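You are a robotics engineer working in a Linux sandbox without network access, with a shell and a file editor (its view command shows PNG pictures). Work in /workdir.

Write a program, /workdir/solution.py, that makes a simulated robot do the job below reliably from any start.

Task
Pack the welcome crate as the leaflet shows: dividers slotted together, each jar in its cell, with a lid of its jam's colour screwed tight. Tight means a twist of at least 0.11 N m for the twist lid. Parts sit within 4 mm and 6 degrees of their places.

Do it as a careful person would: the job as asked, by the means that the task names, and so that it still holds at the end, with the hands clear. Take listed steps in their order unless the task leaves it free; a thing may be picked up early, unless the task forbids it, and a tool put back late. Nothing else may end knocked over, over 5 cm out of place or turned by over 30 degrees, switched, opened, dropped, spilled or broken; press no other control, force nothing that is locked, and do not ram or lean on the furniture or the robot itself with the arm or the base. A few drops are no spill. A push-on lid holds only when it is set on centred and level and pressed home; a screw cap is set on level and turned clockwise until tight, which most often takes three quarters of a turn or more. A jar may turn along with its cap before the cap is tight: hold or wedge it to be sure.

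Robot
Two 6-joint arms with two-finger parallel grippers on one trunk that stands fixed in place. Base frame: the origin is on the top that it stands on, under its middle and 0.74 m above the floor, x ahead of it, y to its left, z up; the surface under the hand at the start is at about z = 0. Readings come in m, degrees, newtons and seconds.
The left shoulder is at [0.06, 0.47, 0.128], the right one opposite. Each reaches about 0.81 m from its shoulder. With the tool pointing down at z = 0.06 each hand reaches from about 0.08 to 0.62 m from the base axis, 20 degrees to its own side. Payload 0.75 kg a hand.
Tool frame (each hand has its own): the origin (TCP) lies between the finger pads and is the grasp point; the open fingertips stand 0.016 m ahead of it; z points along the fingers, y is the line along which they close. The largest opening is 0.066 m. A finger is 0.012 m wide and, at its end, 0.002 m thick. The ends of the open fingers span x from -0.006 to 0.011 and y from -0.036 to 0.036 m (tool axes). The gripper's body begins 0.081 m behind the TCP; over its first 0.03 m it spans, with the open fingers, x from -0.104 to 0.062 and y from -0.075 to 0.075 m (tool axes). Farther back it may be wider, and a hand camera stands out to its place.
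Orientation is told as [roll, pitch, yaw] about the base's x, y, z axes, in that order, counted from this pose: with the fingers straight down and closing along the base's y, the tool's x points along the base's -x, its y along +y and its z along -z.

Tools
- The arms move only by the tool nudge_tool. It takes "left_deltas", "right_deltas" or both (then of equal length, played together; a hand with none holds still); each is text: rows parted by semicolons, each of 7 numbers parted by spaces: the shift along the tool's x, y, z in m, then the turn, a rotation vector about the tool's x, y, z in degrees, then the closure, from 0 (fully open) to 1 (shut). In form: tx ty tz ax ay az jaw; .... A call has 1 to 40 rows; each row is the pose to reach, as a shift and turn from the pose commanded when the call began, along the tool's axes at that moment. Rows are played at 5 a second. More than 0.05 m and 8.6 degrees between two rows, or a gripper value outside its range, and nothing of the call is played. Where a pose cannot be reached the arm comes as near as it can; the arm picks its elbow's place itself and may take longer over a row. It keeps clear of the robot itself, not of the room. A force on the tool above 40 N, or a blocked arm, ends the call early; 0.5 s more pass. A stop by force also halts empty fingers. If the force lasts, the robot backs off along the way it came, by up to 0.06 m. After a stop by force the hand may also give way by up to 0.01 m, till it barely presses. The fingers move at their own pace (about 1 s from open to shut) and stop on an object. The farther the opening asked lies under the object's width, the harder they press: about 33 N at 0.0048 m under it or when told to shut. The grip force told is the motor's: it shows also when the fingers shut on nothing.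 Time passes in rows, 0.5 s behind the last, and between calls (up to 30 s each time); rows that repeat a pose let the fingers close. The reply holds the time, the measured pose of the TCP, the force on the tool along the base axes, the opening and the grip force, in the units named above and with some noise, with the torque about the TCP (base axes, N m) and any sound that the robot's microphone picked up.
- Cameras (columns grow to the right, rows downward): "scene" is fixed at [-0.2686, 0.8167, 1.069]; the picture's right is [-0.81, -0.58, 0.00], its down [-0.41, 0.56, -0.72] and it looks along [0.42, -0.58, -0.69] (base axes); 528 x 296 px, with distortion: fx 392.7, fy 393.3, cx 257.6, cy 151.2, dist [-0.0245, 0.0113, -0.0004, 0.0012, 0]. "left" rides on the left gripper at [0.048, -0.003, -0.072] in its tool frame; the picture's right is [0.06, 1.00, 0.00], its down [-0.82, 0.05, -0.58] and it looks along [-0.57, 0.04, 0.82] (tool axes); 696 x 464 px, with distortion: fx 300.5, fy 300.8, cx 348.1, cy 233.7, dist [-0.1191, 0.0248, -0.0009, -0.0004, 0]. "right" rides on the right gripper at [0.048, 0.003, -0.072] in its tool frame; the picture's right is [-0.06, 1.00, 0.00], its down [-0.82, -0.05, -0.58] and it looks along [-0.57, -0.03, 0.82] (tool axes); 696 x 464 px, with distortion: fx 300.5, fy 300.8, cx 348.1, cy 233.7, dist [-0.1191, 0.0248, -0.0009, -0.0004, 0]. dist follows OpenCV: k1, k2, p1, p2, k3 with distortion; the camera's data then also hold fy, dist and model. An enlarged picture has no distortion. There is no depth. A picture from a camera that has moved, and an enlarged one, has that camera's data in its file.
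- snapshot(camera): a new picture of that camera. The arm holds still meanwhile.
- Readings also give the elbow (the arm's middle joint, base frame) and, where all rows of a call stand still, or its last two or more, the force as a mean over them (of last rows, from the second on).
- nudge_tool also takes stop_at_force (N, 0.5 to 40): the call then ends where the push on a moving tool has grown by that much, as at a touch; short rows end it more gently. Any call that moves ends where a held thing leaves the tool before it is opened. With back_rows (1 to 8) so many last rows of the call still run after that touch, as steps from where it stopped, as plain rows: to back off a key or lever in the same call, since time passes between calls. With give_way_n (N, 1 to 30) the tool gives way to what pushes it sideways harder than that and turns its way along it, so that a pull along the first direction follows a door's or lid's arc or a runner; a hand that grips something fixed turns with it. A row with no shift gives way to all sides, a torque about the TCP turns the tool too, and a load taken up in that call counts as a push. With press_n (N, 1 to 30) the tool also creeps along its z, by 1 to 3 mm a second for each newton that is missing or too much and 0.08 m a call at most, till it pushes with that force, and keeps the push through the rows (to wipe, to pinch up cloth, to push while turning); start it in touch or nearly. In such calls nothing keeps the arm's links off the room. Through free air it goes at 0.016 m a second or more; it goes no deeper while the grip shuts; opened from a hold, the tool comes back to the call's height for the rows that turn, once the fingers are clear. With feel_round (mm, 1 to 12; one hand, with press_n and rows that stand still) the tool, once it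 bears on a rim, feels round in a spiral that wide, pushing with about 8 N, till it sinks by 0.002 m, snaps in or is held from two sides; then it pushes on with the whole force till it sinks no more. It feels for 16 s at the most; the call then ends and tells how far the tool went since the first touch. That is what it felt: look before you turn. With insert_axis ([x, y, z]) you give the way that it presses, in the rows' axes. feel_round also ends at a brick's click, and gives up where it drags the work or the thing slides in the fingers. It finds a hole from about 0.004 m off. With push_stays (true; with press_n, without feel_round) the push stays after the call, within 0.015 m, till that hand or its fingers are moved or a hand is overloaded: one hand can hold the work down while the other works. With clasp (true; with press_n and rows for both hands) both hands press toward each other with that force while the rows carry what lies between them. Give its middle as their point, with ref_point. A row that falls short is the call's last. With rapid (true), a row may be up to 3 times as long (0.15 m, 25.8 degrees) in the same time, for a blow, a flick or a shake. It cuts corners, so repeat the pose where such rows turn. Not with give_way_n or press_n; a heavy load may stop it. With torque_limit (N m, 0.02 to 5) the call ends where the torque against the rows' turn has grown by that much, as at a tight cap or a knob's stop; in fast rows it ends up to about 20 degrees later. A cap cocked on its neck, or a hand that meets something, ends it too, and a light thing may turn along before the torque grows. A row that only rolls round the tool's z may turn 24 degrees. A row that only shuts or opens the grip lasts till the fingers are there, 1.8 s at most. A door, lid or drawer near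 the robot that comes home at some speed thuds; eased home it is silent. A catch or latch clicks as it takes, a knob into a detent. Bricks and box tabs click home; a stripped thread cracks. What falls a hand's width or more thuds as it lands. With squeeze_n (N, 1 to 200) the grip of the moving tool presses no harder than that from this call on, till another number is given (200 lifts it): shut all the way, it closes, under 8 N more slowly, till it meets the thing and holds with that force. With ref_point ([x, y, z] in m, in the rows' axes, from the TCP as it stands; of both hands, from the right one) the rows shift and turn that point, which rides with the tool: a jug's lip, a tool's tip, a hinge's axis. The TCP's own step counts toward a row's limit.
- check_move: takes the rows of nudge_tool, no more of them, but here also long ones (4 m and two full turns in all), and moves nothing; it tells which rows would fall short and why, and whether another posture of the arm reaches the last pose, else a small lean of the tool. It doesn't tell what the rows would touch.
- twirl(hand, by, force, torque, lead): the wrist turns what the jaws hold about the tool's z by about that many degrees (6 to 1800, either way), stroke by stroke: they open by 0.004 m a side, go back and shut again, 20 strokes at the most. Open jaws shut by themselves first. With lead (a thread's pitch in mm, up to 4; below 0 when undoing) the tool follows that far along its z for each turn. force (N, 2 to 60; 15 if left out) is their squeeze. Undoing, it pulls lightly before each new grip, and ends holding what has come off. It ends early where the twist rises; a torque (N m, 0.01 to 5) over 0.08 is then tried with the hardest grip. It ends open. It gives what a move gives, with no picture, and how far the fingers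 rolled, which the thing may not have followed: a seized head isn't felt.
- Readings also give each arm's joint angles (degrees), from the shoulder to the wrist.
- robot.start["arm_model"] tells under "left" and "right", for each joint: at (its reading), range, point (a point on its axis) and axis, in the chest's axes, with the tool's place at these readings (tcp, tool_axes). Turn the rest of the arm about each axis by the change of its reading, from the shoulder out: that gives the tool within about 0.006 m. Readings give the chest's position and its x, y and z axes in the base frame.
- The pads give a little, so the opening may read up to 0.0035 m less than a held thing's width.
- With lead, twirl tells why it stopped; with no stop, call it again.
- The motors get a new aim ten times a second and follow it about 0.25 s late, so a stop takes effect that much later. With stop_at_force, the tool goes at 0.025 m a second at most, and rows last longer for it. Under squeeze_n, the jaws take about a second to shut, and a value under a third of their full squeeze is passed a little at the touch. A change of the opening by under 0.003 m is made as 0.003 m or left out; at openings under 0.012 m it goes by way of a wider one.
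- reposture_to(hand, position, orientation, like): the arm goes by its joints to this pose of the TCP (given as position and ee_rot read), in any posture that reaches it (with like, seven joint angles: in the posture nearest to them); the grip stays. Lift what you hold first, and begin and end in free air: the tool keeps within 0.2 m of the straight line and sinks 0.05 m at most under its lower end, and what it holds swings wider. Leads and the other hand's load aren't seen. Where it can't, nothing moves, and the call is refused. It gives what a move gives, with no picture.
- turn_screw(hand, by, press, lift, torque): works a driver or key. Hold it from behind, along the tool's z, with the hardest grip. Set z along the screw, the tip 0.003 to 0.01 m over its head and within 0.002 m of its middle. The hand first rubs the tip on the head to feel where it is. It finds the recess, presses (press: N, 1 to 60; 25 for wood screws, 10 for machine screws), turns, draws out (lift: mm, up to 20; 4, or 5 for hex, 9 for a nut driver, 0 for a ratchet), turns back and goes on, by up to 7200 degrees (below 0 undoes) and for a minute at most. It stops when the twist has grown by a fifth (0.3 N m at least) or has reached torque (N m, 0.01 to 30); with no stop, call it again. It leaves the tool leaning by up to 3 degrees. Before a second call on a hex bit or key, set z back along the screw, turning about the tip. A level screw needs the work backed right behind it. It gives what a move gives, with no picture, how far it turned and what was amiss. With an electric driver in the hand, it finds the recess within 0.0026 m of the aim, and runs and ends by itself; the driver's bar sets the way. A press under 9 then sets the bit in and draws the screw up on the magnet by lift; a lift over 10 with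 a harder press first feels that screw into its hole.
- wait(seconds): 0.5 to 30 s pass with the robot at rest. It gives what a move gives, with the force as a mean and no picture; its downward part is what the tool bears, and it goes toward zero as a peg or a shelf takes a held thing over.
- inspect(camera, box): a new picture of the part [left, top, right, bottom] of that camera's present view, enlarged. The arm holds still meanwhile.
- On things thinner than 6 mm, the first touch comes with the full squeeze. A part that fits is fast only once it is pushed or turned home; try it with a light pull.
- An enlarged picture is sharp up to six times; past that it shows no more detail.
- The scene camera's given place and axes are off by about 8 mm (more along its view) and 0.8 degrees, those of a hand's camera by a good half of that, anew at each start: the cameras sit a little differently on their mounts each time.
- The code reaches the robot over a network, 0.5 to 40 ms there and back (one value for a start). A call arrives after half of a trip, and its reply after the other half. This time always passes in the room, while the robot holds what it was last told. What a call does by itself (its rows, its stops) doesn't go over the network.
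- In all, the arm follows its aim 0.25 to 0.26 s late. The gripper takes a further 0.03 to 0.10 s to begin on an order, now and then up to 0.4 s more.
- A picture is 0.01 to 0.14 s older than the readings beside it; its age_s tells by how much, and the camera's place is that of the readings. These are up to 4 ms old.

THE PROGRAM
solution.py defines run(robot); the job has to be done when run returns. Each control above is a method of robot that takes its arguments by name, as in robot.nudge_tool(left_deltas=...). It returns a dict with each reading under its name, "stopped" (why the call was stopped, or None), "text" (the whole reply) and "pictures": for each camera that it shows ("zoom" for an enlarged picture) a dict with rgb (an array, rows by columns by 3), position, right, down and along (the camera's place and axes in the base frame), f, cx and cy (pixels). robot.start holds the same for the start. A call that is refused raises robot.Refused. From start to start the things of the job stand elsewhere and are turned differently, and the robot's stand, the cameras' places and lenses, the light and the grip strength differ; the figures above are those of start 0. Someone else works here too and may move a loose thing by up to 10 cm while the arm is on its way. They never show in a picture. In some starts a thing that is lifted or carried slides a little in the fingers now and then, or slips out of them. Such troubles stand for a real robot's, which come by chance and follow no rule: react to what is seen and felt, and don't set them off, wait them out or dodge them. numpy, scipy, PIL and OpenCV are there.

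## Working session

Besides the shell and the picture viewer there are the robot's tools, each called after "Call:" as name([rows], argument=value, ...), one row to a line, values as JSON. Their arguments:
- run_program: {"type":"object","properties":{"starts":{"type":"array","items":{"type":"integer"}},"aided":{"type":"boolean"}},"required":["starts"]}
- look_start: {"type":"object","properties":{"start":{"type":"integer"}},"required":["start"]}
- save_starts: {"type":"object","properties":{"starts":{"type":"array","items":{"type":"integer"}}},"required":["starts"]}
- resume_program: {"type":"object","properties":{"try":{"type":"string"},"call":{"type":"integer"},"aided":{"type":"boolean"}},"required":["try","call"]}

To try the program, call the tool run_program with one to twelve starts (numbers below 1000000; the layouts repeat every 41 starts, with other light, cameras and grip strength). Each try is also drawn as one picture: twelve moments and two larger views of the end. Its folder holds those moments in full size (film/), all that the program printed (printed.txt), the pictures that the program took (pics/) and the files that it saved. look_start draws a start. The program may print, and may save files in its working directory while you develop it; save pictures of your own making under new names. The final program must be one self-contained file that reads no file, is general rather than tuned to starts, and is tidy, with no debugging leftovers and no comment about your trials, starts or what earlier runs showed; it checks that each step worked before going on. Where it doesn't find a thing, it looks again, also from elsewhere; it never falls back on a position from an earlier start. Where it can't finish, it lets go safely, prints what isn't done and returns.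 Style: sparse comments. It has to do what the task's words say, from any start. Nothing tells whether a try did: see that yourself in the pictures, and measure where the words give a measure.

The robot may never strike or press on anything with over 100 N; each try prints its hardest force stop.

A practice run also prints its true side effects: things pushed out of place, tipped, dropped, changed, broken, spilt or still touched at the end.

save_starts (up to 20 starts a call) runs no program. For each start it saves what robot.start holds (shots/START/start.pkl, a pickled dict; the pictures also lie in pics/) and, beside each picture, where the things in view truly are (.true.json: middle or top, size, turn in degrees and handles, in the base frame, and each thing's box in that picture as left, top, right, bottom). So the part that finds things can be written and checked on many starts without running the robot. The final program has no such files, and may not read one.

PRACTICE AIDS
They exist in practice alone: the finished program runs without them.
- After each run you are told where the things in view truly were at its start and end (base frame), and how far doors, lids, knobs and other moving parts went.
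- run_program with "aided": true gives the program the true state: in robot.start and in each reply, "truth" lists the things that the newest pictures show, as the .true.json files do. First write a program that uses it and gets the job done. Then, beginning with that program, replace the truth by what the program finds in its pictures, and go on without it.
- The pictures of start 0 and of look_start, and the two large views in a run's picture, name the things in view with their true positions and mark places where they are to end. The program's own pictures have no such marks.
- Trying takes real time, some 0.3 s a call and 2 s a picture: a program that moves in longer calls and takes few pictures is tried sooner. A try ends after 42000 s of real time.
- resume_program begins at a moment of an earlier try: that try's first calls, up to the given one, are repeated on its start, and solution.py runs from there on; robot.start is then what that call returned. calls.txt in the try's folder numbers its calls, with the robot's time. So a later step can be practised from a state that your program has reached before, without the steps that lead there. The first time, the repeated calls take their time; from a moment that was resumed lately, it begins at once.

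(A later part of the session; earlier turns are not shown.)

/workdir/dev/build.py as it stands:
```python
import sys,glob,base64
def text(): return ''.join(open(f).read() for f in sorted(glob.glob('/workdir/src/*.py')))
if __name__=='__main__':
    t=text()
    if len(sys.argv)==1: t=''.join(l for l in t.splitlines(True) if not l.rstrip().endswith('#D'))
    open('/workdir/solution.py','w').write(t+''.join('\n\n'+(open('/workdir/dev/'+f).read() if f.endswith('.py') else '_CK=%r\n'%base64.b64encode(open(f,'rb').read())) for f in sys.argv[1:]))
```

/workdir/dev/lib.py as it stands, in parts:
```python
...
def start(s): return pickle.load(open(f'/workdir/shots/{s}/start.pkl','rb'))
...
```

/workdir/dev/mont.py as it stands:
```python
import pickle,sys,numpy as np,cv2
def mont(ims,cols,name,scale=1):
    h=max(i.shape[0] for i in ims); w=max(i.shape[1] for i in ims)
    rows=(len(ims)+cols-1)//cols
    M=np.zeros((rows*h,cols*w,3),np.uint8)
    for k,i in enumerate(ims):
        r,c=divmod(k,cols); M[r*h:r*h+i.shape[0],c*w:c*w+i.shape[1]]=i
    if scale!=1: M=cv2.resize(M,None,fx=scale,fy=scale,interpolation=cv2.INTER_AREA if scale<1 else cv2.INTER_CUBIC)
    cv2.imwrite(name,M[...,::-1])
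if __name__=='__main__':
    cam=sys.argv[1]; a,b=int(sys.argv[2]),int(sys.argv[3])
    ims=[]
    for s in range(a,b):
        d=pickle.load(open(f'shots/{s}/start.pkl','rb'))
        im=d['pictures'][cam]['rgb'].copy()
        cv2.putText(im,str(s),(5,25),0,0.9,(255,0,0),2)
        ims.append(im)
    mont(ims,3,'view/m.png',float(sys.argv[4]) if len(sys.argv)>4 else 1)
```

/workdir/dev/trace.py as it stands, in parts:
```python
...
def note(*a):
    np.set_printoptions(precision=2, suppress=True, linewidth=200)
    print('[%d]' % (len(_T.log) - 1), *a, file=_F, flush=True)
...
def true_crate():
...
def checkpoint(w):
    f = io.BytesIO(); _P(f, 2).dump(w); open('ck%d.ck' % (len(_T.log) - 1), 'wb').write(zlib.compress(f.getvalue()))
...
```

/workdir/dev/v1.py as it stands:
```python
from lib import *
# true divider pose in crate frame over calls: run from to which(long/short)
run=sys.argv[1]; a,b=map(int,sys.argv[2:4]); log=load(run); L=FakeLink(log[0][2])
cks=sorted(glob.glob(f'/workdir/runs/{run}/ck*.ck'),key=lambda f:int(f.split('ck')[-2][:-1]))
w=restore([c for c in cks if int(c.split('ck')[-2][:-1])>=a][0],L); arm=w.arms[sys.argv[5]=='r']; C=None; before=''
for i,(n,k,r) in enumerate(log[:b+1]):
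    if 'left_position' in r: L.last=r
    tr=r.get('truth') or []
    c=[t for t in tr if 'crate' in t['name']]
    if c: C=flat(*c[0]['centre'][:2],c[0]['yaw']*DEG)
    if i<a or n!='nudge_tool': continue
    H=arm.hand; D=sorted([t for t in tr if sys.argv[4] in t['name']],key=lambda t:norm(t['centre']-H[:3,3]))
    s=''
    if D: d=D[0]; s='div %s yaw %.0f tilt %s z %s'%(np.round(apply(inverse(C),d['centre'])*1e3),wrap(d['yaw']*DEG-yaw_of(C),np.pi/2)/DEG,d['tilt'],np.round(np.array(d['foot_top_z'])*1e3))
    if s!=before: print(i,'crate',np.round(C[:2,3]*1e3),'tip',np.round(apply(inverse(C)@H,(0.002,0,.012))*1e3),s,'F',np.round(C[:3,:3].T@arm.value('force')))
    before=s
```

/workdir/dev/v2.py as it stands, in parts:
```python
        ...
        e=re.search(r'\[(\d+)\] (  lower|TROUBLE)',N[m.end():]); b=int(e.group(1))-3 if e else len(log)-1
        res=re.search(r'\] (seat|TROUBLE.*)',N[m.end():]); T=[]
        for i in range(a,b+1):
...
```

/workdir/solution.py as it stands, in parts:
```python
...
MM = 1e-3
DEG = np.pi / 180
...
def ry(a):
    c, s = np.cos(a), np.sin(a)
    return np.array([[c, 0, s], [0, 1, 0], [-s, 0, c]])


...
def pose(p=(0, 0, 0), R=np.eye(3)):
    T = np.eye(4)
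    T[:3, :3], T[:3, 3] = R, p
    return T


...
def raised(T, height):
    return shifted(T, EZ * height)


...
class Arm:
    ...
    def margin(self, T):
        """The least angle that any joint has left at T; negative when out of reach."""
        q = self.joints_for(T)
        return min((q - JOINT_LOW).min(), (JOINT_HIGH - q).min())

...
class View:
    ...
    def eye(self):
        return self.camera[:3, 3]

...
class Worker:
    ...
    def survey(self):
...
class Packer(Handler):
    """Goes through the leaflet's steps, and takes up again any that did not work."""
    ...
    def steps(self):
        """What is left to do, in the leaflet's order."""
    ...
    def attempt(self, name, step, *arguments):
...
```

Call:
run_program(starts=[554,555,502,523,51,0], aided=true)

```text
start 554: the program crashed; ended at 72 s after 44 calls; force stops 0; side effects: none; picture: runs/040_start554/film.png
truly, at the start (base frame, m): welcome crate middle [0.197, -0.046, 0.023], turned -12.0 degrees; long divider middle [0.525, -0.284, 0.027], turned -64.0 degrees; short divider middle [0.489, -0.302, 0.027], turned -64.0 degrees; short divider middle [0.453, -0.32, 0.027], turned -64.0 degrees; small damson jam jar middle [0.216, 0.138, 0.033], turned 139.0 degrees; small damson jam jar middle [0.319, 0.105, 0.033], turned 1.0 degrees; small gooseberry jam jar middle [0.083, 0.268, 0.033], turned -68.0 degrees; small gooseberry jam jar middle [0.266, 0.468, 0.033], turned 31.0 degrees; small marmalade jar middle [0.088, 0.139, 0.033], turned -68.0 degrees; small marmalade jar middle [0.277, 0.311, 0.033], turned 74.0 degrees; twist lid middle [0.187, -0.278, 0.006], turned 101.0 degrees; twist lid middle [0.315, -0.356, 0.006], turned 94.0 degrees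; twist lid middle [0.404, -0.142, 0.006], turned 122.0 degrees; twist lid middle [0.266, -0.205, 0.006], turned -126.0 degrees; twist lid middle [0.188, -0.386, 0.006], turned -168.0 degrees; twist lid middle [0.048, -0.314, 0.006], turned 131.0 degrees
truly, at the end (base frame, m): welcome crate middle [0.197, -0.046, 0.023], turned -12.0 degrees; long divider middle [0.525, -0.284, 0.027], turned -64.0 degrees; short divider middle [0.489, -0.302, 0.027], turned -64.0 degrees; short divider middle [0.453, -0.32, 0.027], turned -64.0 degrees; small damson jam jar middle [0.216, 0.138, 0.033], turned 139.0 degrees; small damson jam jar middle [0.319, 0.105, 0.033], turned 1.0 degrees; small gooseberry jam jar middle [0.083, 0.268, 0.033], turned -68.0 degrees; small gooseberry jam jar middle [0.266, 0.468, 0.033], turned 31.0 degrees; small marmalade jar middle [0.088, 0.139, 0.033], turned -68.0 degrees; small marmalade jar middle [0.277, 0.311, 0.033], turned 74.0 degrees; twist lid middle [0.187, -0.278, 0.006], turned 101.0 degrees; twist lid middle [0.315, -0.356, 0.006], turned 94.0 degrees; twist lid middle [0.266, -0.205, 0.006], turned -126.0 degrees; twist lid middle [0.188, -0.386, 0.006], turned -168.0 degrees; twist lid middle [0.048, -0.314, 0.006], turned 131.0 degrees; divider stand middle [0.489, -0.302, 0.01], turned -64.0 degrees
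Traceback (most recent call last):
  File "solution.py", line 2461, in run
    try: _inner(_T)
         ~~~~~~^^^^
  File "solution.py", line 2399, in run
    note("=====", name); packer.unchecked or checkpoint(packer)
                                             ~~~~~~~~~~^^^^^^^^
  File "solution.py", line 2453, in checkpoint
    f = io.BytesIO(); _P(f, 2).dump(w); open('ck%d.ck' % (len(_T.log) - 1), 'wb').write(zlib.compress(f.getvalue()))
                      ~~~~~~~~~~~~~^^^
AttributeError: Can't get local object 'run.<locals>.grab2'

start 555: the program crashed; ended at 73 s after 44 calls; force stops 0; side effects: none; picture: runs/040_start555/film.png
truly, at the start (base frame, m): welcome crate middle [0.183, 0.023, 0.023], turned -49.0 degrees; long divider middle [0.524, -0.251, 0.027], turned -81.0 degrees; short divider middle [0.484, -0.258, 0.027], turned -81.0 degrees; short divider middle [0.445, -0.264, 0.027], turned -81.0 degrees; small damson jam jar middle [0.403, 0.112, 0.033], turned -146.0 degrees; small damson jam jar middle [0.526, 0.453, 0.033], turned -84.0 degrees; small gooseberry jam jar middle [0.492, 0.22, 0.033], turned -23.0 degrees; small gooseberry jam jar middle [0.176, 0.238, 0.033], turned 98.0 degrees; small marmalade jar middle [0.262, 0.247, 0.033], turned 114.0 degrees; small marmalade jar middle [0.432, 0.32, 0.033], turned -51.0 degrees; twist lid middle [0.038, -0.312, 0.006], turned 91.0 degrees; twist lid middle [0.044, -0.169, 0.006], turned -168.0 degrees; twist lid middle [0.168, -0.323, 0.006], turned 165.0 degrees; twist lid middle [0.308, -0.256, 0.006], turned -48.0 degrees; twist lid middle [0.203, -0.174, 0.006], turned 117.0 degrees; twist lid middle [0.416, -0.053, 0.006], turned 120.0 degrees
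truly, at the end (base frame, m): welcome crate middle [0.183, 0.023, 0.023], turned -49.0 degrees; long divider middle [0.524, -0.251, 0.027], turned -81.0 degrees; short divider middle [0.484, -0.258, 0.027], turned -81.0 degrees; short divider middle [0.445, -0.264, 0.027], turned -81.0 degrees; small damson jam jar middle [0.403, 0.112, 0.033], turned -146.0 degrees; small damson jam jar middle [0.526, 0.453, 0.033], turned -84.0 degrees; small gooseberry jam jar middle [0.492, 0.22, 0.033], turned -23.0 degrees; small gooseberry jam jar middle [0.176, 0.238, 0.033], turned 98.0 degrees; small marmalade jar middle [0.262, 0.247, 0.033], turned 114.0 degrees; small marmalade jar middle [0.432, 0.32, 0.033], turned -51.0 degrees; twist lid middle [0.038, -0.312, 0.006], turned 91.0 degrees; twist lid middle [0.044, -0.169, 0.006], turned -168.0 degrees; twist lid middle [0.168, -0.323, 0.006], turned 165.0 degrees; twist lid middle [0.308, -0.256, 0.006], turned -48.0 degrees; twist lid middle [0.203, -0.174, 0.006], turned 117.0 degrees; twist lid middle [0.416, -0.053, 0.006], turned 120.0 degrees
Traceback (most recent call last):
  File "solution.py", line 2461, in run
    try: _inner(_T)
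         ~~~~~~^^^^
  File "solution.py", line 2399, in run
    note("=====", name); packer.unchecked or checkpoint(packer)
                                             ~~~~~~~~~~^^^^^^^^
  File "solution.py", line 2453, in checkpoint
    f = io.BytesIO(); _P(f, 2).dump(w); open('ck%d.ck' % (len(_T.log) - 1), 'wb').write(zlib.compress(f.getvalue()))
                      ~~~~~~~~~~~~~^^^
AttributeError: Can't get local object 'run.<locals>.grab2'

start 502: the program crashed; ended at 75 s after 45 calls; force stops 0; side effects: none; picture: runs/040_start502/film.png
truly, at the start (base frame, m): welcome crate middle [0.136, 0.2, 0.023], turned 125.0 degrees; long divider middle [0.442, -0.149, 0.027], turned -97.0 degrees; short divider middle [0.402, -0.145, 0.027], turned -97.0 degrees; short divider middle [0.362, -0.14, 0.027], turned -97.0 degrees; small damson jam jar middle [0.256, 0.532, 0.033], turned 101.0 degrees; small damson jam jar middle [0.164, 0.582, 0.033], turned -77.0 degrees; small gooseberry jam jar middle [0.451, 0.434, 0.033], turned -34.0 degrees; small gooseberry jam jar middle [0.403, 0.292, 0.033], turned 92.0 degrees; small marmalade jar middle [0.32, 0.338, 0.033], turned -123.0 degrees; small marmalade jar middle [0.503, 0.268, 0.033], turned -179.0 degrees; twist lid middle [0.242, -0.026, 0.006], turned 63.0 degrees; twist lid middle [0.125, 0.03, 0.006], turned 14.0 degrees; twist lid middle [0.157, -0.068, 0.006], turned -174.0 degrees; twist lid middle [0.38, 0.077, 0.006], turned -42.0 degrees; twist lid middle [0.369, 0.208, 0.006], turned -48.0 degrees; twist lid middle [0.484, 0.057, 0.006], turned -118.0 degrees
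truly, at the end (base frame, m): welcome crate middle [0.136, 0.2, 0.023], turned 125.0 degrees; long divider middle [0.442, -0.149, 0.027], turned -97.0 degrees; short divider middle [0.402, -0.145, 0.027], turned -97.0 degrees; short divider middle [0.362, -0.14, 0.027], turned -97.0 degrees; small damson jam jar middle [0.256, 0.532, 0.033], turned 101.0 degrees; small damson jam jar middle [0.164, 0.582, 0.033], turned -77.0 degrees; small gooseberry jam jar middle [0.451, 0.434, 0.033], turned -34.0 degrees; small gooseberry jam jar middle [0.403, 0.292, 0.033], turned 92.0 degrees; small marmalade jar middle [0.32, 0.338, 0.033], turned -123.0 degrees; small marmalade jar middle [0.503, 0.268, 0.033], turned -179.0 degrees; twist lid middle [0.242, -0.026, 0.006], turned 63.0 degrees; twist lid middle [0.125, 0.03, 0.006], turned 14.0 degrees; twist lid middle [0.157, -0.068, 0.006], turned -174.0 degrees; twist lid middle [0.38, 0.077, 0.006], turned -42.0 degrees; twist lid middle [0.369, 0.208, 0.006], turned -48.0 degrees; twist lid middle [0.484, 0.057, 0.006], turned -118.0 degrees
Traceback (most recent call last):
  File "solution.py", line 2461, in run
    try: _inner(_T)
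         ~~~~~~^^^^
  File "solution.py", line 2399, in run
    note("=====", name); packer.unchecked or checkpoint(packer)
                                             ~~~~~~~~~~^^^^^^^^
  File "solution.py", line 2453, in checkpoint
    f = io.BytesIO(); _P(f, 2).dump(w); open('ck%d.ck' % (len(_T.log) - 1), 'wb').write(zlib.compress(f.getvalue()))
                      ~~~~~~~~~~~~~^^^
AttributeError: Can't get local object 'run.<locals>.grab2'

start 523: the program crashed; ended at 75 s after 45 calls; force stops 0; side effects: none; picture: runs/040_start523/film.png
truly, at the start (base frame, m): welcome crate middle [0.337, -0.069, 0.023], turned -87.0 degrees; long divider middle [0.446, -0.338, 0.027], turned -95.0 degrees; short divider middle [0.406, -0.335, 0.027], turned -95.0 degrees; short divider middle [0.367, -0.331, 0.027], turned -95.0 degrees; small damson jam jar middle [0.081, 0.234, 0.033], turned 141.0 degrees; small damson jam jar middle [0.48, 0.114, 0.033], turned -33.0 degrees; small gooseberry jam jar middle [0.4, 0.454, 0.033], turned -162.0 degrees; small gooseberry jam jar middle [0.238, 0.122, 0.033], turned 144.0 degrees; small marmalade jar middle [0.366, 0.101, 0.033], turned -5.0 degrees; small marmalade jar middle [0.475, 0.024, 0.033], turned 54.0 degrees; twist lid middle [0.301, -0.36, 0.006], turned 169.0 degrees; twist lid middle [0.36, -0.226, 0.006], turned -105.0 degrees; twist lid middle [0.225, -0.375, 0.006], turned 95.0 degrees; twist lid middle [0.141, -0.037, 0.006], turned -14.0 degrees; twist lid middle [0.275, -0.217, 0.006], turned -88.0 degrees; twist lid middle [0.498, -0.187, 0.006], turned -133.0 degrees
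truly, at the end (base frame, m): welcome crate middle [0.337, -0.069, 0.023], turned -87.0 degrees; long divider middle [0.446, -0.338, 0.027], turned -95.0 degrees; short divider middle [0.406, -0.335, 0.027], turned -95.0 degrees; short divider middle [0.367, -0.331, 0.027], turned -95.0 degrees; small damson jam jar middle [0.081, 0.234, 0.033], turned 141.0 degrees; small damson jam jar middle [0.48, 0.114, 0.033], turned -33.0 degrees; small gooseberry jam jar middle [0.4, 0.454, 0.033], turned -162.0 degrees; small gooseberry jam jar middle [0.238, 0.122, 0.033], turned 144.0 degrees; small marmalade jar middle [0.366, 0.101, 0.033], turned -5.0 degrees; small marmalade jar middle [0.475, 0.024, 0.033], turned 54.0 degrees; twist lid middle [0.301, -0.36, 0.006], turned 169.0 degrees; twist lid middle [0.36, -0.226, 0.006], turned -105.0 degrees; twist lid middle [0.225, -0.375, 0.006], turned 95.0 degrees; twist lid middle [0.141, -0.037, 0.006], turned -14.0 degrees; twist lid middle [0.275, -0.217, 0.006], turned -88.0 degrees; twist lid middle [0.498, -0.187, 0.006], turned -133.0 degrees
Traceback (most recent call last):
  File "solution.py", line 2461, in run
    try: _inner(_T)
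         ~~~~~~^^^^
  File "solution.py", line 2399, in run
    note("=====", name); packer.unchecked or checkpoint(packer)
                                             ~~~~~~~~~~^^^^^^^^
  File "solution.py", line 2453, in checkpoint
    f = io.BytesIO(); _P(f, 2).dump(w); open('ck%d.ck' % (len(_T.log) - 1), 'wb').write(zlib.compress(f.getvalue()))
                      ~~~~~~~~~~~~~^^^
AttributeError: Can't get local object 'run.<locals>.grab2'

start 51: the program crashed; ended at 71 s after 45 calls; force stops 0; side effects: none; picture: runs/040_start51/film.png
truly, at the start (base frame, m): welcome crate middle [0.136, 0.2, 0.023], turned 125.0 degrees; long divider middle [0.442, -0.149, 0.027], turned -97.0 degrees; short divider middle [0.402, -0.145, 0.027], turned -97.0 degrees; short divider middle [0.362, -0.14, 0.027], turned -97.0 degrees; small damson jam jar middle [0.256, 0.532, 0.033], turned 101.0 degrees; small damson jam jar middle [0.164, 0.582, 0.033], turned -77.0 degrees; small gooseberry jam jar middle [0.451, 0.434, 0.033], turned -34.0 degrees; small gooseberry jam jar middle [0.403, 0.292, 0.033], turned 92.0 degrees; small marmalade jar middle [0.32, 0.338, 0.033], turned -123.0 degrees; small marmalade jar middle [0.503, 0.268, 0.033], turned -179.0 degrees; twist lid middle [0.242, -0.026, 0.006], turned 63.0 degrees; twist lid middle [0.125, 0.03, 0.006], turned 14.0 degrees; twist lid middle [0.157, -0.068, 0.006], turned -174.0 degrees; twist lid middle [0.38, 0.077, 0.006], turned -42.0 degrees; twist lid middle [0.369, 0.208, 0.006], turned -48.0 degrees; twist lid middle [0.484, 0.057, 0.006], turned -118.0 degrees
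truly, at the end (base frame, m): welcome crate middle [0.136, 0.2, 0.023], turned 125.0 degrees; long divider middle [0.442, -0.149, 0.027], turned -97.0 degrees; short divider middle [0.402, -0.145, 0.027], turned -97.0 degrees; short divider middle [0.362, -0.14, 0.027], turned -97.0 degrees; small damson jam jar middle [0.256, 0.532, 0.033], turned 101.0 degrees; small damson jam jar middle [0.164, 0.582, 0.033], turned -77.0 degrees; small gooseberry jam jar middle [0.451, 0.434, 0.033], turned -34.0 degrees; small gooseberry jam jar middle [0.403, 0.292, 0.033], turned 92.0 degrees; small marmalade jar middle [0.32, 0.338, 0.033], turned -123.0 degrees; small marmalade jar middle [0.503, 0.268, 0.033], turned -179.0 degrees; twist lid middle [0.242, -0.026, 0.006], turned 63.0 degrees; twist lid middle [0.125, 0.03, 0.006], turned 14.0 degrees; twist lid middle [0.157, -0.068, 0.006], turned -174.0 degrees; twist lid middle [0.38, 0.077, 0.006], turned -42.0 degrees; twist lid middle [0.369, 0.208, 0.006], turned -48.0 degrees; twist lid middle [0.484, 0.057, 0.006], turned -118.0 degrees
Traceback (most recent call last):
  File "solution.py", line 2461, in run
    try: _inner(_T)
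         ~~~~~~^^^^
  File "solution.py", line 2399, in run
    note("=====", name); packer.unchecked or checkpoint(packer)
                                             ~~~~~~~~~~^^^^^^^^
  File "solution.py", line 2453, in checkpoint
    f = io.BytesIO(); _P(f, 2).dump(w); open('ck%d.ck' % (len(_T.log) - 1), 'wb').write(zlib.compress(f.getvalue()))
                      ~~~~~~~~~~~~~^^^
AttributeError: Can't get local object 'run.<locals>.grab2'

start 0: the program crashed; ended at 75 s after 46 calls; force stops 0; side effects: none; picture: runs/040_start0/film.png
truly, at the start (base frame, m): welcome crate middle [0.311, -0.047, 0.023], turned -90.0 degrees; long divider middle [0.475, -0.341, 0.027], turned -120.0 degrees; short divider middle [0.44, -0.321, 0.027], turned -120.0 degrees; short divider middle [0.406, -0.301, 0.027], turned -120.0 degrees; small damson jam jar middle [0.429, 0.14, 0.033], turned -2.0 degrees; small damson jam jar middle [0.064, 0.159, 0.033], turned -18.0 degrees; small gooseberry jam jar middle [0.293, 0.218, 0.033], turned -13.0 degrees; small gooseberry jam jar middle [0.365, 0.404, 0.033], turned -49.0 degrees; small marmalade jar middle [0.456, 0.273, 0.033], turned 74.0 degrees; small marmalade jar middle [0.146, 0.279, 0.033], turned -87.0 degrees; twist lid middle [0.269, -0.264, 0.006], turned -151.0 degrees; twist lid middle [0.086, -0.319, 0.006], turned -24.0 degrees; twist lid middle [0.184, -0.332, 0.006], turned 131.0 degrees; twist lid middle [0.275, -0.407, 0.006], turned -84.0 degrees; twist lid middle [0.111, -0.03, 0.006], turned 168.0 degrees; twist lid middle [0.335, -0.484, 0.006], turned -179.0 degrees
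truly, at the end (base frame, m): welcome crate middle [0.311, -0.047, 0.023], turned -90.0 degrees; long divider middle [0.475, -0.341, 0.027], turned -120.0 degrees; short divider middle [0.44, -0.321, 0.027], turned -120.0 degrees; short divider middle [0.406, -0.301, 0.027], turned -120.0 degrees; small damson jam jar middle [0.429, 0.14, 0.033], turned -2.0 degrees; small damson jam jar middle [0.064, 0.159, 0.033], turned -18.0 degrees; small gooseberry jam jar middle [0.293, 0.218, 0.033], turned -13.0 degrees; small gooseberry jam jar middle [0.365, 0.404, 0.033], turned -49.0 degrees; small marmalade jar middle [0.456, 0.273, 0.033], turned 74.0 degrees; small marmalade jar middle [0.146, 0.279, 0.033], turned -87.0 degrees; twist lid middle [0.269, -0.264, 0.006], turned -151.0 degrees; twist lid middle [0.086, -0.319, 0.006], turned -24.0 degrees; twist lid middle [0.184, -0.332, 0.006], turned 131.0 degrees; twist lid middle [0.275, -0.407, 0.006], turned -84.0 degrees; twist lid middle [0.111, -0.03, 0.006], turned 168.0 degrees; twist lid middle [0.335, -0.484, 0.006], turned -179.0 degrees
Traceback (most recent call last):
  File "solution.py", line 2461, in run
    try: _inner(_T)
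         ~~~~~~^^^^
  File "solution.py", line 2399, in run
    note("=====", name); packer.unchecked or checkpoint(packer)
                                             ~~~~~~~~~~^^^^^^^^
  File "solution.py", line 2453, in checkpoint
    f = io.BytesIO(); _P(f, 2).dump(w); open('ck%d.ck' % (len(_T.log) - 1), 'wb').write(zlib.compress(f.getvalue()))
                      ~~~~~~~~~~~~~^^^
AttributeError: Can't get local object 'run.<locals>.grab2'
```

```bash
cd /workdir/dev && cat > r3.py <<'E'
# dividers only, with faults put into the grasp (deep grip / along / pitch) or the aim
import random
FAULTS = [dict(z=14), dict(z=9), dict(z=12, x=3), dict(z=8, x=-3), dict(pitch=8, z=4), dict(pitch=-8, z=4), dict(aim=(2.5, 0, 0)), dict(aim=(-2.5, 0, 0)), dict(aim=(0, 2, 0)), dict(x=4), dict()]
class Faulty(Packer):
    miss = None
    def grab(self, thing, grasp, kind, seat=np.eye(4)):
        if thing.kind == 'rack':
            fault = self.rnd.choice(FAULTS); self.miss = fault.get('aim')
            note('FAULT', fault, grasp.point, grasp.lean)
            E = pose(grasp.point) @ pose(np.array([fault.get('x', 0), 0, fault.get('z', 0)]) * MM, ry(fault.get('pitch', 0) * DEG)) @ pose(-grasp.point)
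            if grasp.arm.margin(raised(thing.pose @ seat @ E @ grasp.local, .03)) > 0: seat = seat @ E
            else: note('no fault')
        return Packer.grab(self, thing, grasp, kind, seat)
    def hover(self, place, rise, height):
        T = Packer.hover(self, place, rise, height)
        if self.miss and height > .05: T, self.miss = T @ pose(np.array(self.miss) * MM), None
        return T
def run(robot):
    packer = Faulty(robot)
    packer.rnd = random.Random(int(robot.start["left_force"][0] * 10 + robot.start["left_force"][1] * 1000) + SEED)
    packer.survey()
    for _ in range(16):
        name, *step = packer.steps()[0]
        if 'jar' in name: break
        note("=====", name); packer.unchecked or checkpoint(packer)
        packer.attempt(name, packer.advance, name, *step)
    note('END', true_crate()); print(packer.steps()[0][0])
SEED = 0
E
cd .. && python dev/build.py r3.py trace.py && python - <<'E'
import runpy,random,io,pickle
g=runpy.run_path('/workdir/solution.py'); print(pickle.dumps(random.Random(1),2)[:10], g['Faulty'])
E
```

```text
b'\x80\x02crandom\n' <class '<run_path>.Faulty'>
```

Call:
run_program(starts=[554,555,502,523,28,0], aided=true)

```text
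start 554: the program ran to its end; ended at 467 s after 302 calls; force stops 0; side effects: none; picture: runs/041_start554/film.png
truly, at the start (base frame, m): welcome crate middle [0.197, -0.046, 0.023], turned -12.0 degrees; long divider middle [0.525, -0.284, 0.027], turned -64.0 degrees; short divider middle [0.489, -0.302, 0.027], turned -64.0 degrees; short divider middle [0.453, -0.32, 0.027], turned -64.0 degrees; small damson jam jar middle [0.216, 0.138, 0.033], turned 139.0 degrees; small damson jam jar middle [0.319, 0.105, 0.033], turned 1.0 degrees; small gooseberry jam jar middle [0.083, 0.268, 0.033], turned -68.0 degrees; small gooseberry jam jar middle [0.266, 0.468, 0.033], turned 31.0 degrees; small marmalade jar middle [0.088, 0.139, 0.033], turned -68.0 degrees; small marmalade jar middle [0.277, 0.311, 0.033], turned 74.0 degrees; twist lid middle [0.187, -0.278, 0.006], turned 101.0 degrees; twist lid middle [0.315, -0.356, 0.006], turned 94.0 degrees; twist lid middle [0.404, -0.142, 0.006], turned 122.0 degrees; twist lid middle [0.266, -0.205, 0.006], turned -126.0 degrees; twist lid middle [0.188, -0.386, 0.006], turned -168.0 degrees; twist lid middle [0.048, -0.314, 0.006], turned 131.0 degrees
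truly, at the end (base frame, m): welcome crate middle [0.238, -0.048, 0.023], turned -13.0 degrees; long divider middle [0.238, -0.048, 0.025], turned -13.0 degrees; short divider middle [0.208, -0.041, 0.025], turned 76.0 degrees; short divider middle [0.268, -0.055, 0.025], turned 77.0 degrees; small damson jam jar middle [0.216, 0.138, 0.033], turned 139.0 degrees; small damson jam jar middle [0.319, 0.105, 0.033], turned 1.0 degrees; small gooseberry jam jar middle [0.083, 0.268, 0.033], turned -68.0 degrees; small gooseberry jam jar middle [0.266, 0.468, 0.033], turned 31.0 degrees; small marmalade jar middle [0.088, 0.139, 0.033], turned -68.0 degrees; small marmalade jar middle [0.277, 0.311, 0.033], turned 74.0 degrees; twist lid middle [0.187, -0.278, 0.006], turned 101.0 degrees; twist lid middle [0.315, -0.356, 0.006], turned 94.0 degrees; twist lid middle [0.404, -0.142, 0.006], turned 122.0 degrees; twist lid middle [0.266, -0.205, 0.006], turned -126.0 degrees; twist lid middle [0.188, -0.386, 0.006], turned -168.0 degrees; twist lid middle [0.048, -0.314, 0.006], turned 131.0 degrees
short divider: the divider did not go home
damson jar

start 555: the program ran to its end; ended at 435 s after 302 calls; force stops 0; side effects: none; picture: runs/041_start555/film.png
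truly, at the start (base frame, m): welcome crate middle [0.183, 0.023, 0.023], turned -49.0 degrees; long divider middle [0.524, -0.251, 0.027], turned -81.0 degrees; short divider middle [0.484, -0.258, 0.027], turned -81.0 degrees; short divider middle [0.445, -0.264, 0.027], turned -81.0 degrees; small damson jam jar middle [0.403, 0.112, 0.033], turned -146.0 degrees; small damson jam jar middle [0.526, 0.453, 0.033], turned -84.0 degrees; small gooseberry jam jar middle [0.492, 0.22, 0.033], turned -23.0 degrees; small gooseberry jam jar middle [0.176, 0.238, 0.033], turned 98.0 degrees; small marmalade jar middle [0.262, 0.247, 0.033], turned 114.0 degrees; small marmalade jar middle [0.432, 0.32, 0.033], turned -51.0 degrees; twist lid middle [0.038, -0.312, 0.006], turned 91.0 degrees; twist lid middle [0.044, -0.169, 0.006], turned -168.0 degrees; twist lid middle [0.168, -0.323, 0.006], turned 165.0 degrees; twist lid middle [0.308, -0.256, 0.006], turned -48.0 degrees; twist lid middle [0.203, -0.174, 0.006], turned 117.0 degrees; twist lid middle [0.416, -0.053, 0.006], turned 120.0 degrees
truly, at the end (base frame, m): welcome crate middle [0.244, -0.017, 0.023], turned -49.0 degrees; long divider middle [0.244, -0.017, 0.025], turned 132.0 degrees; short divider middle [0.224, 0.006, 0.025], turned 39.0 degrees; short divider middle [0.265, -0.04, 0.025], turned -138.0 degrees; small damson jam jar middle [0.403, 0.112, 0.033], turned -146.0 degrees; small damson jam jar middle [0.526, 0.453, 0.033], turned -84.0 degrees; small gooseberry jam jar middle [0.492, 0.22, 0.033], turned -23.0 degrees; small gooseberry jam jar middle [0.176, 0.238, 0.033], turned 98.0 degrees; small marmalade jar middle [0.262, 0.247, 0.033], turned 114.0 degrees; small marmalade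 jar middle [0.432, 0.32, 0.033], turned -51.0 degrees; twist lid middle [0.038, -0.312, 0.006], turned 91.0 degrees; twist lid middle [0.044, -0.169, 0.006], turned -168.0 degrees; twist lid middle [0.168, -0.323, 0.006], turned 165.0 degrees; twist lid middle [0.308, -0.256, 0.006], turned -48.0 degrees; twist lid middle [0.203, -0.174, 0.006], turned 117.0 degrees; twist lid middle [0.416, -0.053, 0.006], turned 120.0 degrees
long divider: the divider did not go home
short divider: the divider did not go home
damson jar

start 502: the program ran to its end; ended at 470 s after 346 calls; force stops 0; side effects: none; picture: runs/041_start502/film.png
truly, at the start (base frame, m): welcome crate middle [0.136, 0.2, 0.023], turned 125.0 degrees; long divider middle [0.442, -0.149, 0.027], turned -97.0 degrees; short divider middle [0.402, -0.145, 0.027], turned -97.0 degrees; short divider middle [0.362, -0.14, 0.027], turned -97.0 degrees; small damson jam jar middle [0.256, 0.532, 0.033], turned 101.0 degrees; small damson jam jar middle [0.164, 0.582, 0.033], turned -77.0 degrees; small gooseberry jam jar middle [0.451, 0.434, 0.033], turned -34.0 degrees; small gooseberry jam jar middle [0.403, 0.292, 0.033], turned 92.0 degrees; small marmalade jar middle [0.32, 0.338, 0.033], turned -123.0 degrees; small marmalade jar middle [0.503, 0.268, 0.033], turned -179.0 degrees; twist lid middle [0.242, -0.026, 0.006], turned 63.0 degrees; twist lid middle [0.125, 0.03, 0.006], turned 14.0 degrees; twist lid middle [0.157, -0.068, 0.006], turned -174.0 degrees; twist lid middle [0.38, 0.077, 0.006], turned -42.0 degrees; twist lid middle [0.369, 0.208, 0.006], turned -48.0 degrees; twist lid middle [0.484, 0.057, 0.006], turned -118.0 degrees
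truly, at the end (base frame, m): welcome crate middle [0.191, 0.103, 0.023], turned 123.0 degrees; long divider middle [0.191, 0.103, 0.025], turned 123.0 degrees; short divider middle [0.174, 0.129, 0.025], turned -148.0 degrees; short divider middle [0.208, 0.077, 0.025], turned 35.0 degrees; small damson jam jar middle [0.256, 0.532, 0.033], turned 101.0 degrees; small damson jam jar middle [0.164, 0.582, 0.033], turned -77.0 degrees; small gooseberry jam jar middle [0.451, 0.434, 0.033], turned -34.0 degrees; small gooseberry jam jar middle [0.403, 0.292, 0.033], turned 92.0 degrees; small marmalade jar middle [0.32, 0.338, 0.033], turned -123.0 degrees; small marmalade jar middle [0.503, 0.268, 0.033], turned -179.0 degrees; twist lid middle [0.242, -0.026, 0.006], turned 63.0 degrees; twist lid middle [0.125, 0.03, 0.006], turned 14.0 degrees; twist lid middle [0.157, -0.068, 0.006], turned -174.0 degrees; twist lid middle [0.38, 0.077, 0.006], turned -42.0 degrees; twist lid middle [0.369, 0.208, 0.006], turned -48.0 degrees; twist lid middle [0.484, 0.057, 0.006], turned -118.0 degrees
long divider: the divider did not go home
long divider: the divider did not go home
damson jar

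start 523: the program ran to its end; ended at 402 s after 281 calls; force stops 0; side effects: none; picture: runs/041_start523/film.png
truly, at the start (base frame, m): welcome crate middle [0.337, -0.069, 0.023], turned -87.0 degrees; long divider middle [0.446, -0.338, 0.027], turned -95.0 degrees; short divider middle [0.406, -0.335, 0.027], turned -95.0 degrees; short divider middle [0.367, -0.331, 0.027], turned -95.0 degrees; small damson jam jar middle [0.081, 0.234, 0.033], turned 141.0 degrees; small damson jam jar middle [0.48, 0.114, 0.033], turned -33.0 degrees; small gooseberry jam jar middle [0.4, 0.454, 0.033], turned -162.0 degrees; small gooseberry jam jar middle [0.238, 0.122, 0.033], turned 144.0 degrees; small marmalade jar middle [0.366, 0.101, 0.033], turned -5.0 degrees; small marmalade jar middle [0.475, 0.024, 0.033], turned 54.0 degrees; twist lid middle [0.301, -0.36, 0.006], turned 169.0 degrees; twist lid middle [0.36, -0.226, 0.006], turned -105.0 degrees; twist lid middle [0.225, -0.375, 0.006], turned 95.0 degrees; twist lid middle [0.141, -0.037, 0.006], turned -14.0 degrees; twist lid middle [0.275, -0.217, 0.006], turned -88.0 degrees; twist lid middle [0.498, -0.187, 0.006], turned -133.0 degrees
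truly, at the end (base frame, m): welcome crate middle [0.332, -0.075, 0.023], turned -86.0 degrees; long divider middle [0.332, -0.075, 0.025], turned 94.0 degrees; short divider middle [0.33, -0.044, 0.025], turned 3.0 degrees; short divider middle [0.333, -0.106, 0.025], turned -176.0 degrees; small damson jam jar middle [0.081, 0.234, 0.033], turned 141.0 degrees; small gooseberry jam jar middle [0.4, 0.454, 0.033], turned -162.0 degrees; small gooseberry jam jar middle [0.238, 0.122, 0.033], turned 144.0 degrees; small marmalade jar middle [0.366, 0.101, 0.033], turned -5.0 degrees; small marmalade jar middle [0.475, 0.024, 0.033], turned 54.0 degrees; twist lid middle [0.301, -0.36, 0.006], turned 169.0 degrees; twist lid middle [0.36, -0.226, 0.006], turned -105.0 degrees; twist lid middle [0.225, -0.375, 0.006], turned 95.0 degrees; twist lid middle [0.141, -0.037, 0.006], turned -14.0 degrees; twist lid middle [0.275, -0.217, 0.006], turned -88.0 degrees; twist lid middle [0.498, -0.187, 0.006], turned -133.0 degrees; divider stand middle [0.403, -0.335, 0.01], turned -95.0 degrees
long divider: the divider did not go home
short divider: the divider did not go home
damson jar

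start 28: the program ran to its end; ended at 519 s after 288 calls; force stops 0; side effects: none; picture: runs/041_start28/film.png
truly, at the start (base frame, m): welcome crate middle [0.198, -0.127, 0.023], turned 17.0 degrees; long divider middle [0.465, -0.444, 0.027], turned -121.0 degrees; short divider middle [0.431, -0.423, 0.027], turned -121.0 degrees; short divider middle [0.396, -0.402, 0.027], turned -121.0 degrees; small damson jam jar middle [0.251, 0.014, 0.033], turned -79.0 degrees; small damson jam jar middle [0.374, -0.117, 0.033], turned -159.0 degrees; small gooseberry jam jar middle [0.549, 0.223, 0.033], turned 38.0 degrees; small gooseberry jam jar middle [0.226, 0.35, 0.033], turned -91.0 degrees; small marmalade jar middle [0.171, 0.141, 0.033], turned 90.0 degrees; small marmalade jar middle [0.393, 0.006, 0.033], turned 114.0 degrees; twist lid middle [0.224, -0.51, 0.006], turned 68.0 degrees; twist lid middle [0.358, -0.554, 0.006], turned 115.0 degrees; twist lid middle [0.284, -0.275, 0.006], turned 114.0 degrees; twist lid middle [0.208, -0.319, 0.006], turned -167.0 degrees; twist lid middle [0.15, 0.037, 0.006], turned 119.0 degrees; twist lid middle [0.089, -0.299, 0.006], turned -94.0 degrees
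truly, at the end (base frame, m): welcome crate middle [0.202, -0.129, 0.023], turned 16.0 degrees; long divider middle [0.202, -0.129, 0.025], turned 16.0 degrees; short divider middle [0.231, -0.119, 0.046], turned 107.0 degrees; short divider middle [0.396, -0.402, 0.027], turned -121.0 degrees; small damson jam jar middle [0.251, 0.014, 0.033], turned -79.0 degrees; small damson jam jar middle [0.374, -0.117, 0.033], turned -159.0 degrees; small gooseberry jam jar middle [0.549, 0.223, 0.033], turned 38.0 degrees; small gooseberry jam jar middle [0.226, 0.35, 0.033], turned -91.0 degrees; small marmalade jar middle [0.171, 0.141, 0.033], turned 90.0 degrees; small marmalade jar middle [0.393, 0.006, 0.033], turned 114.0 degrees; twist lid middle [0.224, -0.51, 0.006], turned 68.0 degrees; twist lid middle [0.358, -0.554, 0.006], turned 115.0 degrees; twist lid middle [0.284, -0.275, 0.006], turned 114.0 degrees; twist lid middle [0.208, -0.319, 0.006], turned -167.0 degrees; twist lid middle [0.15, 0.037, 0.006], turned 119.0 degrees; twist lid middle [0.089, -0.299, 0.006], turned -94.0 degrees
long divider: the divider did not go home
short divider: the divider did not go home
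checking the last part: it slipped out of the fingers
short divider: a divider has been dropped
short divider: a divider has been dropped
short divider: a divider has been dropped
short divider: a divider has been dropped
short divider: a divider has been dropped
short divider: a divider has been dropped
short divider: a divider has been dropped
short divider: a divider has been dropped
short divider: a divider has been dropped
short divider: a divider has been dropped
short divider

start 0: the program ran to its end; ended at 452 s after 291 calls; force stops 0; side effects: none; picture: runs/041_start0/film.png
truly, at the start (base frame, m): welcome crate middle [0.311, -0.047, 0.023], turned -90.0 degrees; long divider middle [0.475, -0.341, 0.027], turned -120.0 degrees; short divider middle [0.44, -0.321, 0.027], turned -120.0 degrees; short divider middle [0.406, -0.301, 0.027], turned -120.0 degrees; small damson jam jar middle [0.429, 0.14, 0.033], turned -2.0 degrees; small damson jam jar middle [0.064, 0.159, 0.033], turned -18.0 degrees; small gooseberry jam jar middle [0.293, 0.218, 0.033], turned -13.0 degrees; small gooseberry jam jar middle [0.365, 0.404, 0.033], turned -49.0 degrees; small marmalade jar middle [0.456, 0.273, 0.033], turned 74.0 degrees; small marmalade jar middle [0.146, 0.279, 0.033], turned -87.0 degrees; twist lid middle [0.269, -0.264, 0.006], turned -151.0 degrees; twist lid middle [0.086, -0.319, 0.006], turned -24.0 degrees; twist lid middle [0.184, -0.332, 0.006], turned 131.0 degrees; twist lid middle [0.275, -0.407, 0.006], turned -84.0 degrees; twist lid middle [0.111, -0.03, 0.006], turned 168.0 degrees; twist lid middle [0.335, -0.484, 0.006], turned -179.0 degrees
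truly, at the end (base frame, m): welcome crate middle [0.229, -0.035, 0.023], turned -91.0 degrees; long divider middle [0.229, -0.035, 0.025], turned -91.0 degrees; short divider middle [0.23, -0.005, 0.025], turned 179.0 degrees; short divider middle [0.229, -0.066, 0.025], turned -1.0 degrees; small damson jam jar middle [0.429, 0.14, 0.033], turned -2.0 degrees; small damson jam jar middle [0.064, 0.159, 0.033], turned -18.0 degrees; small gooseberry jam jar middle [0.293, 0.218, 0.033], turned -13.0 degrees; small gooseberry jam jar middle [0.365, 0.404, 0.033], turned -49.0 degrees; small marmalade jar middle [0.456, 0.273, 0.033], turned 74.0 degrees; small marmalade jar middle [0.146, 0.279, 0.033], turned -87.0 degrees; twist lid middle [0.269, -0.264, 0.006], turned -151.0 degrees; twist lid middle [0.086, -0.319, 0.006], turned -24.0 degrees; twist lid middle [0.184, -0.332, 0.006], turned 131.0 degrees; twist lid middle [0.275, -0.407, 0.006], turned -84.0 degrees; twist lid middle [0.111, -0.03, 0.006], turned 168.0 degrees; twist lid middle [0.335, -0.484, 0.006], turned -179.0 degrees
short divider: the divider did not go home
damson jar
```

```bash
cd /workdir; for s in 554 555 502 523 28 0; do echo "== $s"; grep -E "FAULT|no fault|TROUBLE|pressed|seat |rests|  rub" runs/041_start$s/notes.txt | grep -v dropped | sed -e 's/  rub.*/rub/' -e 's/ F \[[^]]*\]//' -e 's/TROUBLE.*/T/' -e 's/rests \(-\?[0-9]*\.[0-9]\).*/rests \1/' -e 's/der(-\?0,-\?0,25 y-\?[01])//' | cut -c1-110 | tr '\n' ' ' | tr -s ' '; echo; done
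```

```text
== 554
[103] FAULT {'aim': (-2.5, 0, 0)} [0. 0. 0.02] 0 [139] seat [-5.43 -0.19 2.94] [155] pressed [-1.04 -0.38 0.54] TRUE der(0,0,25 y0 t1) [159] FAULT {'z': 14} [0.02 0. 0.02] 0 [191] T [206] rests 14.2 [228] seat [ 0.78 -1.73 0.38] [243] pressed [0.54 0.5 0.81] TRUE der(-30,0,25 y0) [247] FAULT {'aim': (0, 2, 0)} [0.02 0. 0.02] 0 [287] seat [-0.36 -1.71 -0.08] [298] pressed [-0.16 -1.06 0.81] TRUE der(-31,1,25 y-1 t2) der(31,-0,25 y0) 
== 555
[69] FAULT {'pitch': -8, 'z': 4} [0. 0. 0.02] 0 [110] rub [111] rub [112] rub [113] rub [114] T [127] rests 5.4 [153] seat [ 4.48 -0.19 0.33] [164] pressed [-0.76 -0.86 0.07] TRUE der(-1,1,25 y0) [168] FAULT {'x': 4} [-0.02 0. 0.02] 0 [200] T [214] rests 1.0 [232] seat [ 0.8 5.42 -0.82] [243] pressed [-0.46 -0.41 0.28] TRUE der(-30,1,25 y-2 t1) [247] FAULT {'z': 8, 'x': -3} [-0.02 0. 0.02] 0 [282] seat [ 0.39 -1.08 7.52] [298] pressed [ 0.02 -0.2 0.35] TRUE der(-30,-0,25 y-2 t1) der(30,1,25 y1) 
== 502
[87] FAULT {'z': 12, 'x': 3} [0. 0. 0.02] -20 [121] rub [122] rub [123] rub [124] rub [125] T [140] rests 15.6 [159] rub [160] rub [165] seat [ 7.54 -4.3 18.12] [166] T [181] rests -0.9 [196] rub [197] rub [203] seat [ 6.06 -0.56 -0.3 ] [218] pressed [-0.01 -0.4 1.31] TRUE [222] FAULT {'z': 8, 'x': -3} [0.03 0. 0.02] 20 [258] rub [259] rub [260] rub [266] seat [ 2.36 -4.95 6.54] [281] pressed [-0.45 1.41 1. ] TRUE der(1,-1,25 y0) der(31,-1,25 y-1 t2) [285] FAULT {'aim': (-2.5, 0, 0)} [-0.02 0. 0.02] 0 [328] seat [ 1.34 -5.84 -1.24] [342] pressed [-0.73 -1.11 0.96] TRUE der(31,0,25 y-1) der(-31,-0,25 y2 t2) lid(-25,95,6) 
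== 523
[45] FAULT {'z': 14} [0. 0. 0.02] 0 [74] T [87] rests 13.7 [115] seat [ 2.29 0.06 -0.38] [130] pressed [1.29 0.76 0.75] TRUE der(1,-0,25 y0 t1) [134] FAULT {'pitch': 8, 'z': 4} [-0.02 0. 0.02] 0 [167] rub [168] rub [169] rub [170] rub [171] T [184] rests 3.4 [204] seat [ 0.77 1.85 -0.33] [218] pressed [-0.59 1.76 0.81] TRUE der(-31,0,25 y-1 t1) [222] FAULT {} [-0.02 0. 0.02] 0 [260] seat [ 0.8 -2.38 -0.42] [276] pressed [0.01 1.44 0.54] TRUE der(-31,0,25 y-1) der(31,-0,25 y0 t1) 
== 28
[45] FAULT {'z': 14} [0. 0. 0.02] 0 [78] T [91] rests 15.0 [113] seat [ 1.38 0.34 -0.34] [126] pressed [-0.2 0.18 0.85] TRUE der(0,0,25 y0 t1) [130] FAULT {'pitch': 8, 'z': 4} [-0.02 0. 0.02] 0 [160] T [171] rests 17.4 [191] seat [-0.33 2.4 8.61] [206] rub [207] rub [208] rub [209] rub [210] pressed [ 0.28 -0.91 21.6 ] TRUE der(0,0,25 y0 t1) der(31,6,48 y-2 t19) [226] T 
== 0
[87] FAULT {'aim': (2.5, 0, 0)} [0. 0. 0.02] 0 [128] seat [ 2.85 -0.68 -0.09] [144] pressed [0.22 0.11 1.15] TRUE [149] FAULT {'aim': (0, 2, 0)} [-0.02 0. 0.02] 0 [186] seat [ 0.65 -1. 0.84] [198] pressed [0.92 1.12 0.94] TRUE der(-31,0,25 y-1 t2) [202] FAULT {'pitch': -8, 'z': 4} [-0.02 0. 0.02] 0 [232] rub [233] rub [234] rub [235] rub [236] T [248] rests 4.0 [273] seat [-0.78 3.03 0.08] [287] pressed [-0.2 -0.6 0.91] TRUE der(-31,0,25 y0 t1) der(31,1,25 y0) 
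```

```bash
cd /workdir/dev && python v1.py 041_start28 150 227 short r 2>&1 | cut -d' ' -f1,5- | cut -c1-130 | awk 'NR<70'
```

```text
Traceback last):
 line 5, in <module>
 w=restore([c for c in cks if int(c.split('ck')[-2][:-1])>=a][0],L); arm=w.arms[sys.argv[5]=='r']; C=None; before=''
 line 35, in restore
 w=u.load()
 line 34, in <lambda>
 u=pickle.Unpickler(io.BytesIO(zlib.decompress(open(ck,'rb').read()))); u.persistent_load=lambda k: link if k=='link' else globals
                                                                                                                           ~~~~~~~
KeyError:
```

```bash
cd /workdir/dev && echo "Faulty=Packer" >> lib.py; python v1.py 041_start28 150 227 short r 2>&1 | cut -d' ' -f1,5- | tr -s ' '| cut -c1-130 | awk 'NR<70'
```

```text
151 -131.] tip [24. 24. 84.] div [30. 1. 47.] yaw 0 tilt 23 z [ 7. 88.] F [-7. -9. 2.]
152 -131.] tip [24. 25. 84.] div [30. 1. 47.] yaw 0 tilt 23 z [ 7. 87.] F [-5. -3. 5.]
153 -135.] tip [23. 27. 80.] div [30. 2. 46.] yaw 1 tilt 19 z [ 9. 83.] F [-1. 1. 10.]
158 -135.] tip [24. 28. 75.] div [31. 2. 46.] yaw 1 tilt 19 z [ 9. 83.] F [ 1. 5. 26.]
160 -136.] tip [25. 29. 97.] div [31. 3. 68.] yaw 2 tilt 19 z [ 31. 105.] F [ 1. -1. -9.]
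161 -136.] tip [ 87. 31. 102.] div [93. 3. 77.] yaw 1 tilt 12 z [ 46. 108.] F [1. 3. 9.]
164 -136.] tip [ -8. -27. 187.] div [ -1. -56. 162.] yaw 0 tilt 12 z [131. 193.] F [ 3. 2. -3.]
167 -136.] tip [ 86. 32. 102.] div [92. 4. 77.] yaw 2 tilt 12 z [ 46. 107.] F [1. 3. 6.]
168 -136.] tip [88. 21. 88.] div [ 93. -11. 68.] yaw 0 tilt 3 z [46. 90.] F [13. 14. 1.]
169 -136.] tip [88. 20. 83.] div [ 93. -12. 65.] yaw 0 tilt 0 z [46. 84.] F [ 1. 2. 12.]
172 -136.] tip [ 88. 20. 113.] div [ 93. -12. 94.] yaw 0 tilt 0 z [ 75. 113.] F [-0. -1. -9.]
173 -136.] tip [ 25. -24. 119.] div [ 31. 12. 101.] yaw 0 tilt 0 z [ 82. 120.] F [2. 1. 6.]
177 -136.] tip [ 24. -22. 97.] div [30. 16. 81.] yaw 0 tilt 5 z [ 57. 105.] F [10. 10. 0.]
178 -136.] tip [ 24. -22. 97.] div [30. 16. 81.] yaw 0 tilt 5 z [ 57. 106.] F [10. 12. -0.]
179 -136.] tip [ 25. -23. 96.] div [31. 15. 81.] yaw 0 tilt 6 z [ 56. 106.] F [10. 10. 0.]
180 -136.] tip [ 25. -23. 83.] div [31. 15. 68.] yaw 0 tilt 6 z [44. 93.] F [2. 1. 6.]
181 -136.] tip [ 25. -28. 81.] div [31. 10. 66.] yaw 0 tilt 6 z [41. 90.] F [10. 12. -0.]
182 -136.] tip [ 26. -27. 80.] div [32. 10. 64.] yaw 0 tilt 3 z [42. 85.] F [ -9. -10. -4.]
183 -136.] tip [ 26. -26. 80.] div [32. 11. 63.] yaw 0 tilt 3 z [41. 85.] F [ -9. -12. 1.]
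184 -135.] tip [ 25. -27. 71.] div [31. 11. 58.] yaw 0 tilt 9 z [31. 86.] F [ 3. -0. 9.]
185 -134.] tip [ 25. -27. 63.] div [31. 12. 54.] yaw 0 tilt 14 z [21. 86.] F [2. 0. 8.]
186 -133.] tip [ 24. -28. 56.] div [31. 11. 50.] yaw 0 tilt 19 z [13. 87.] F [1. 1. 9.]
187 -129.] tip [ 23. -31. 52.] div [30. 8. 51.] yaw -1 tilt 25 z [ 9. 93.] F [ 1. -1. 17.]
188 -129.] tip [ 23. -32. 51.] div [30. 8. 51.] yaw -1 tilt 27 z [ 8. 94.] F [ 1. -1. 17.]
192 -129.] tip [ 23. -32. 49.] div [30. 8. 48.] yaw -2 tilt 19 z [11. 85.] F [ 1. 1. -4.]
203 -129.] tip [25. -8. 70.] div [31. 8. 48.] yaw -2 tilt 19 z [11. 86.] F [ 5. 3. 16.]
206 -129.] tip [25. -9. 70.] div [31. 7. 48.] yaw -2 tilt 19 z [11. 85.] F [-5. -5. 2.]
210 -129.] tip [ 25. -10. 70.] div [31. 6. 48.] yaw -2 tilt 19 z [11. 85.] F [ 1. 1. 10.]
211 -129.] tip [ 24. -10. 95.] div [31. 2. 46.] yaw -1 tilt 19 z [ 9. 83.] F [-0. 1. -8.]
224 -129.] tip [ 24. -24. 65.] div [31. 2. 46.] yaw 0 tilt 19 z [ 9. 83.] F [ 3. 1. -0.]
226 -129.] tip [ 25. -24. 86.] div [31. 2. 46.] yaw 1 tilt 19 z [ 9. 83.] F [2. 2. 1.]
```

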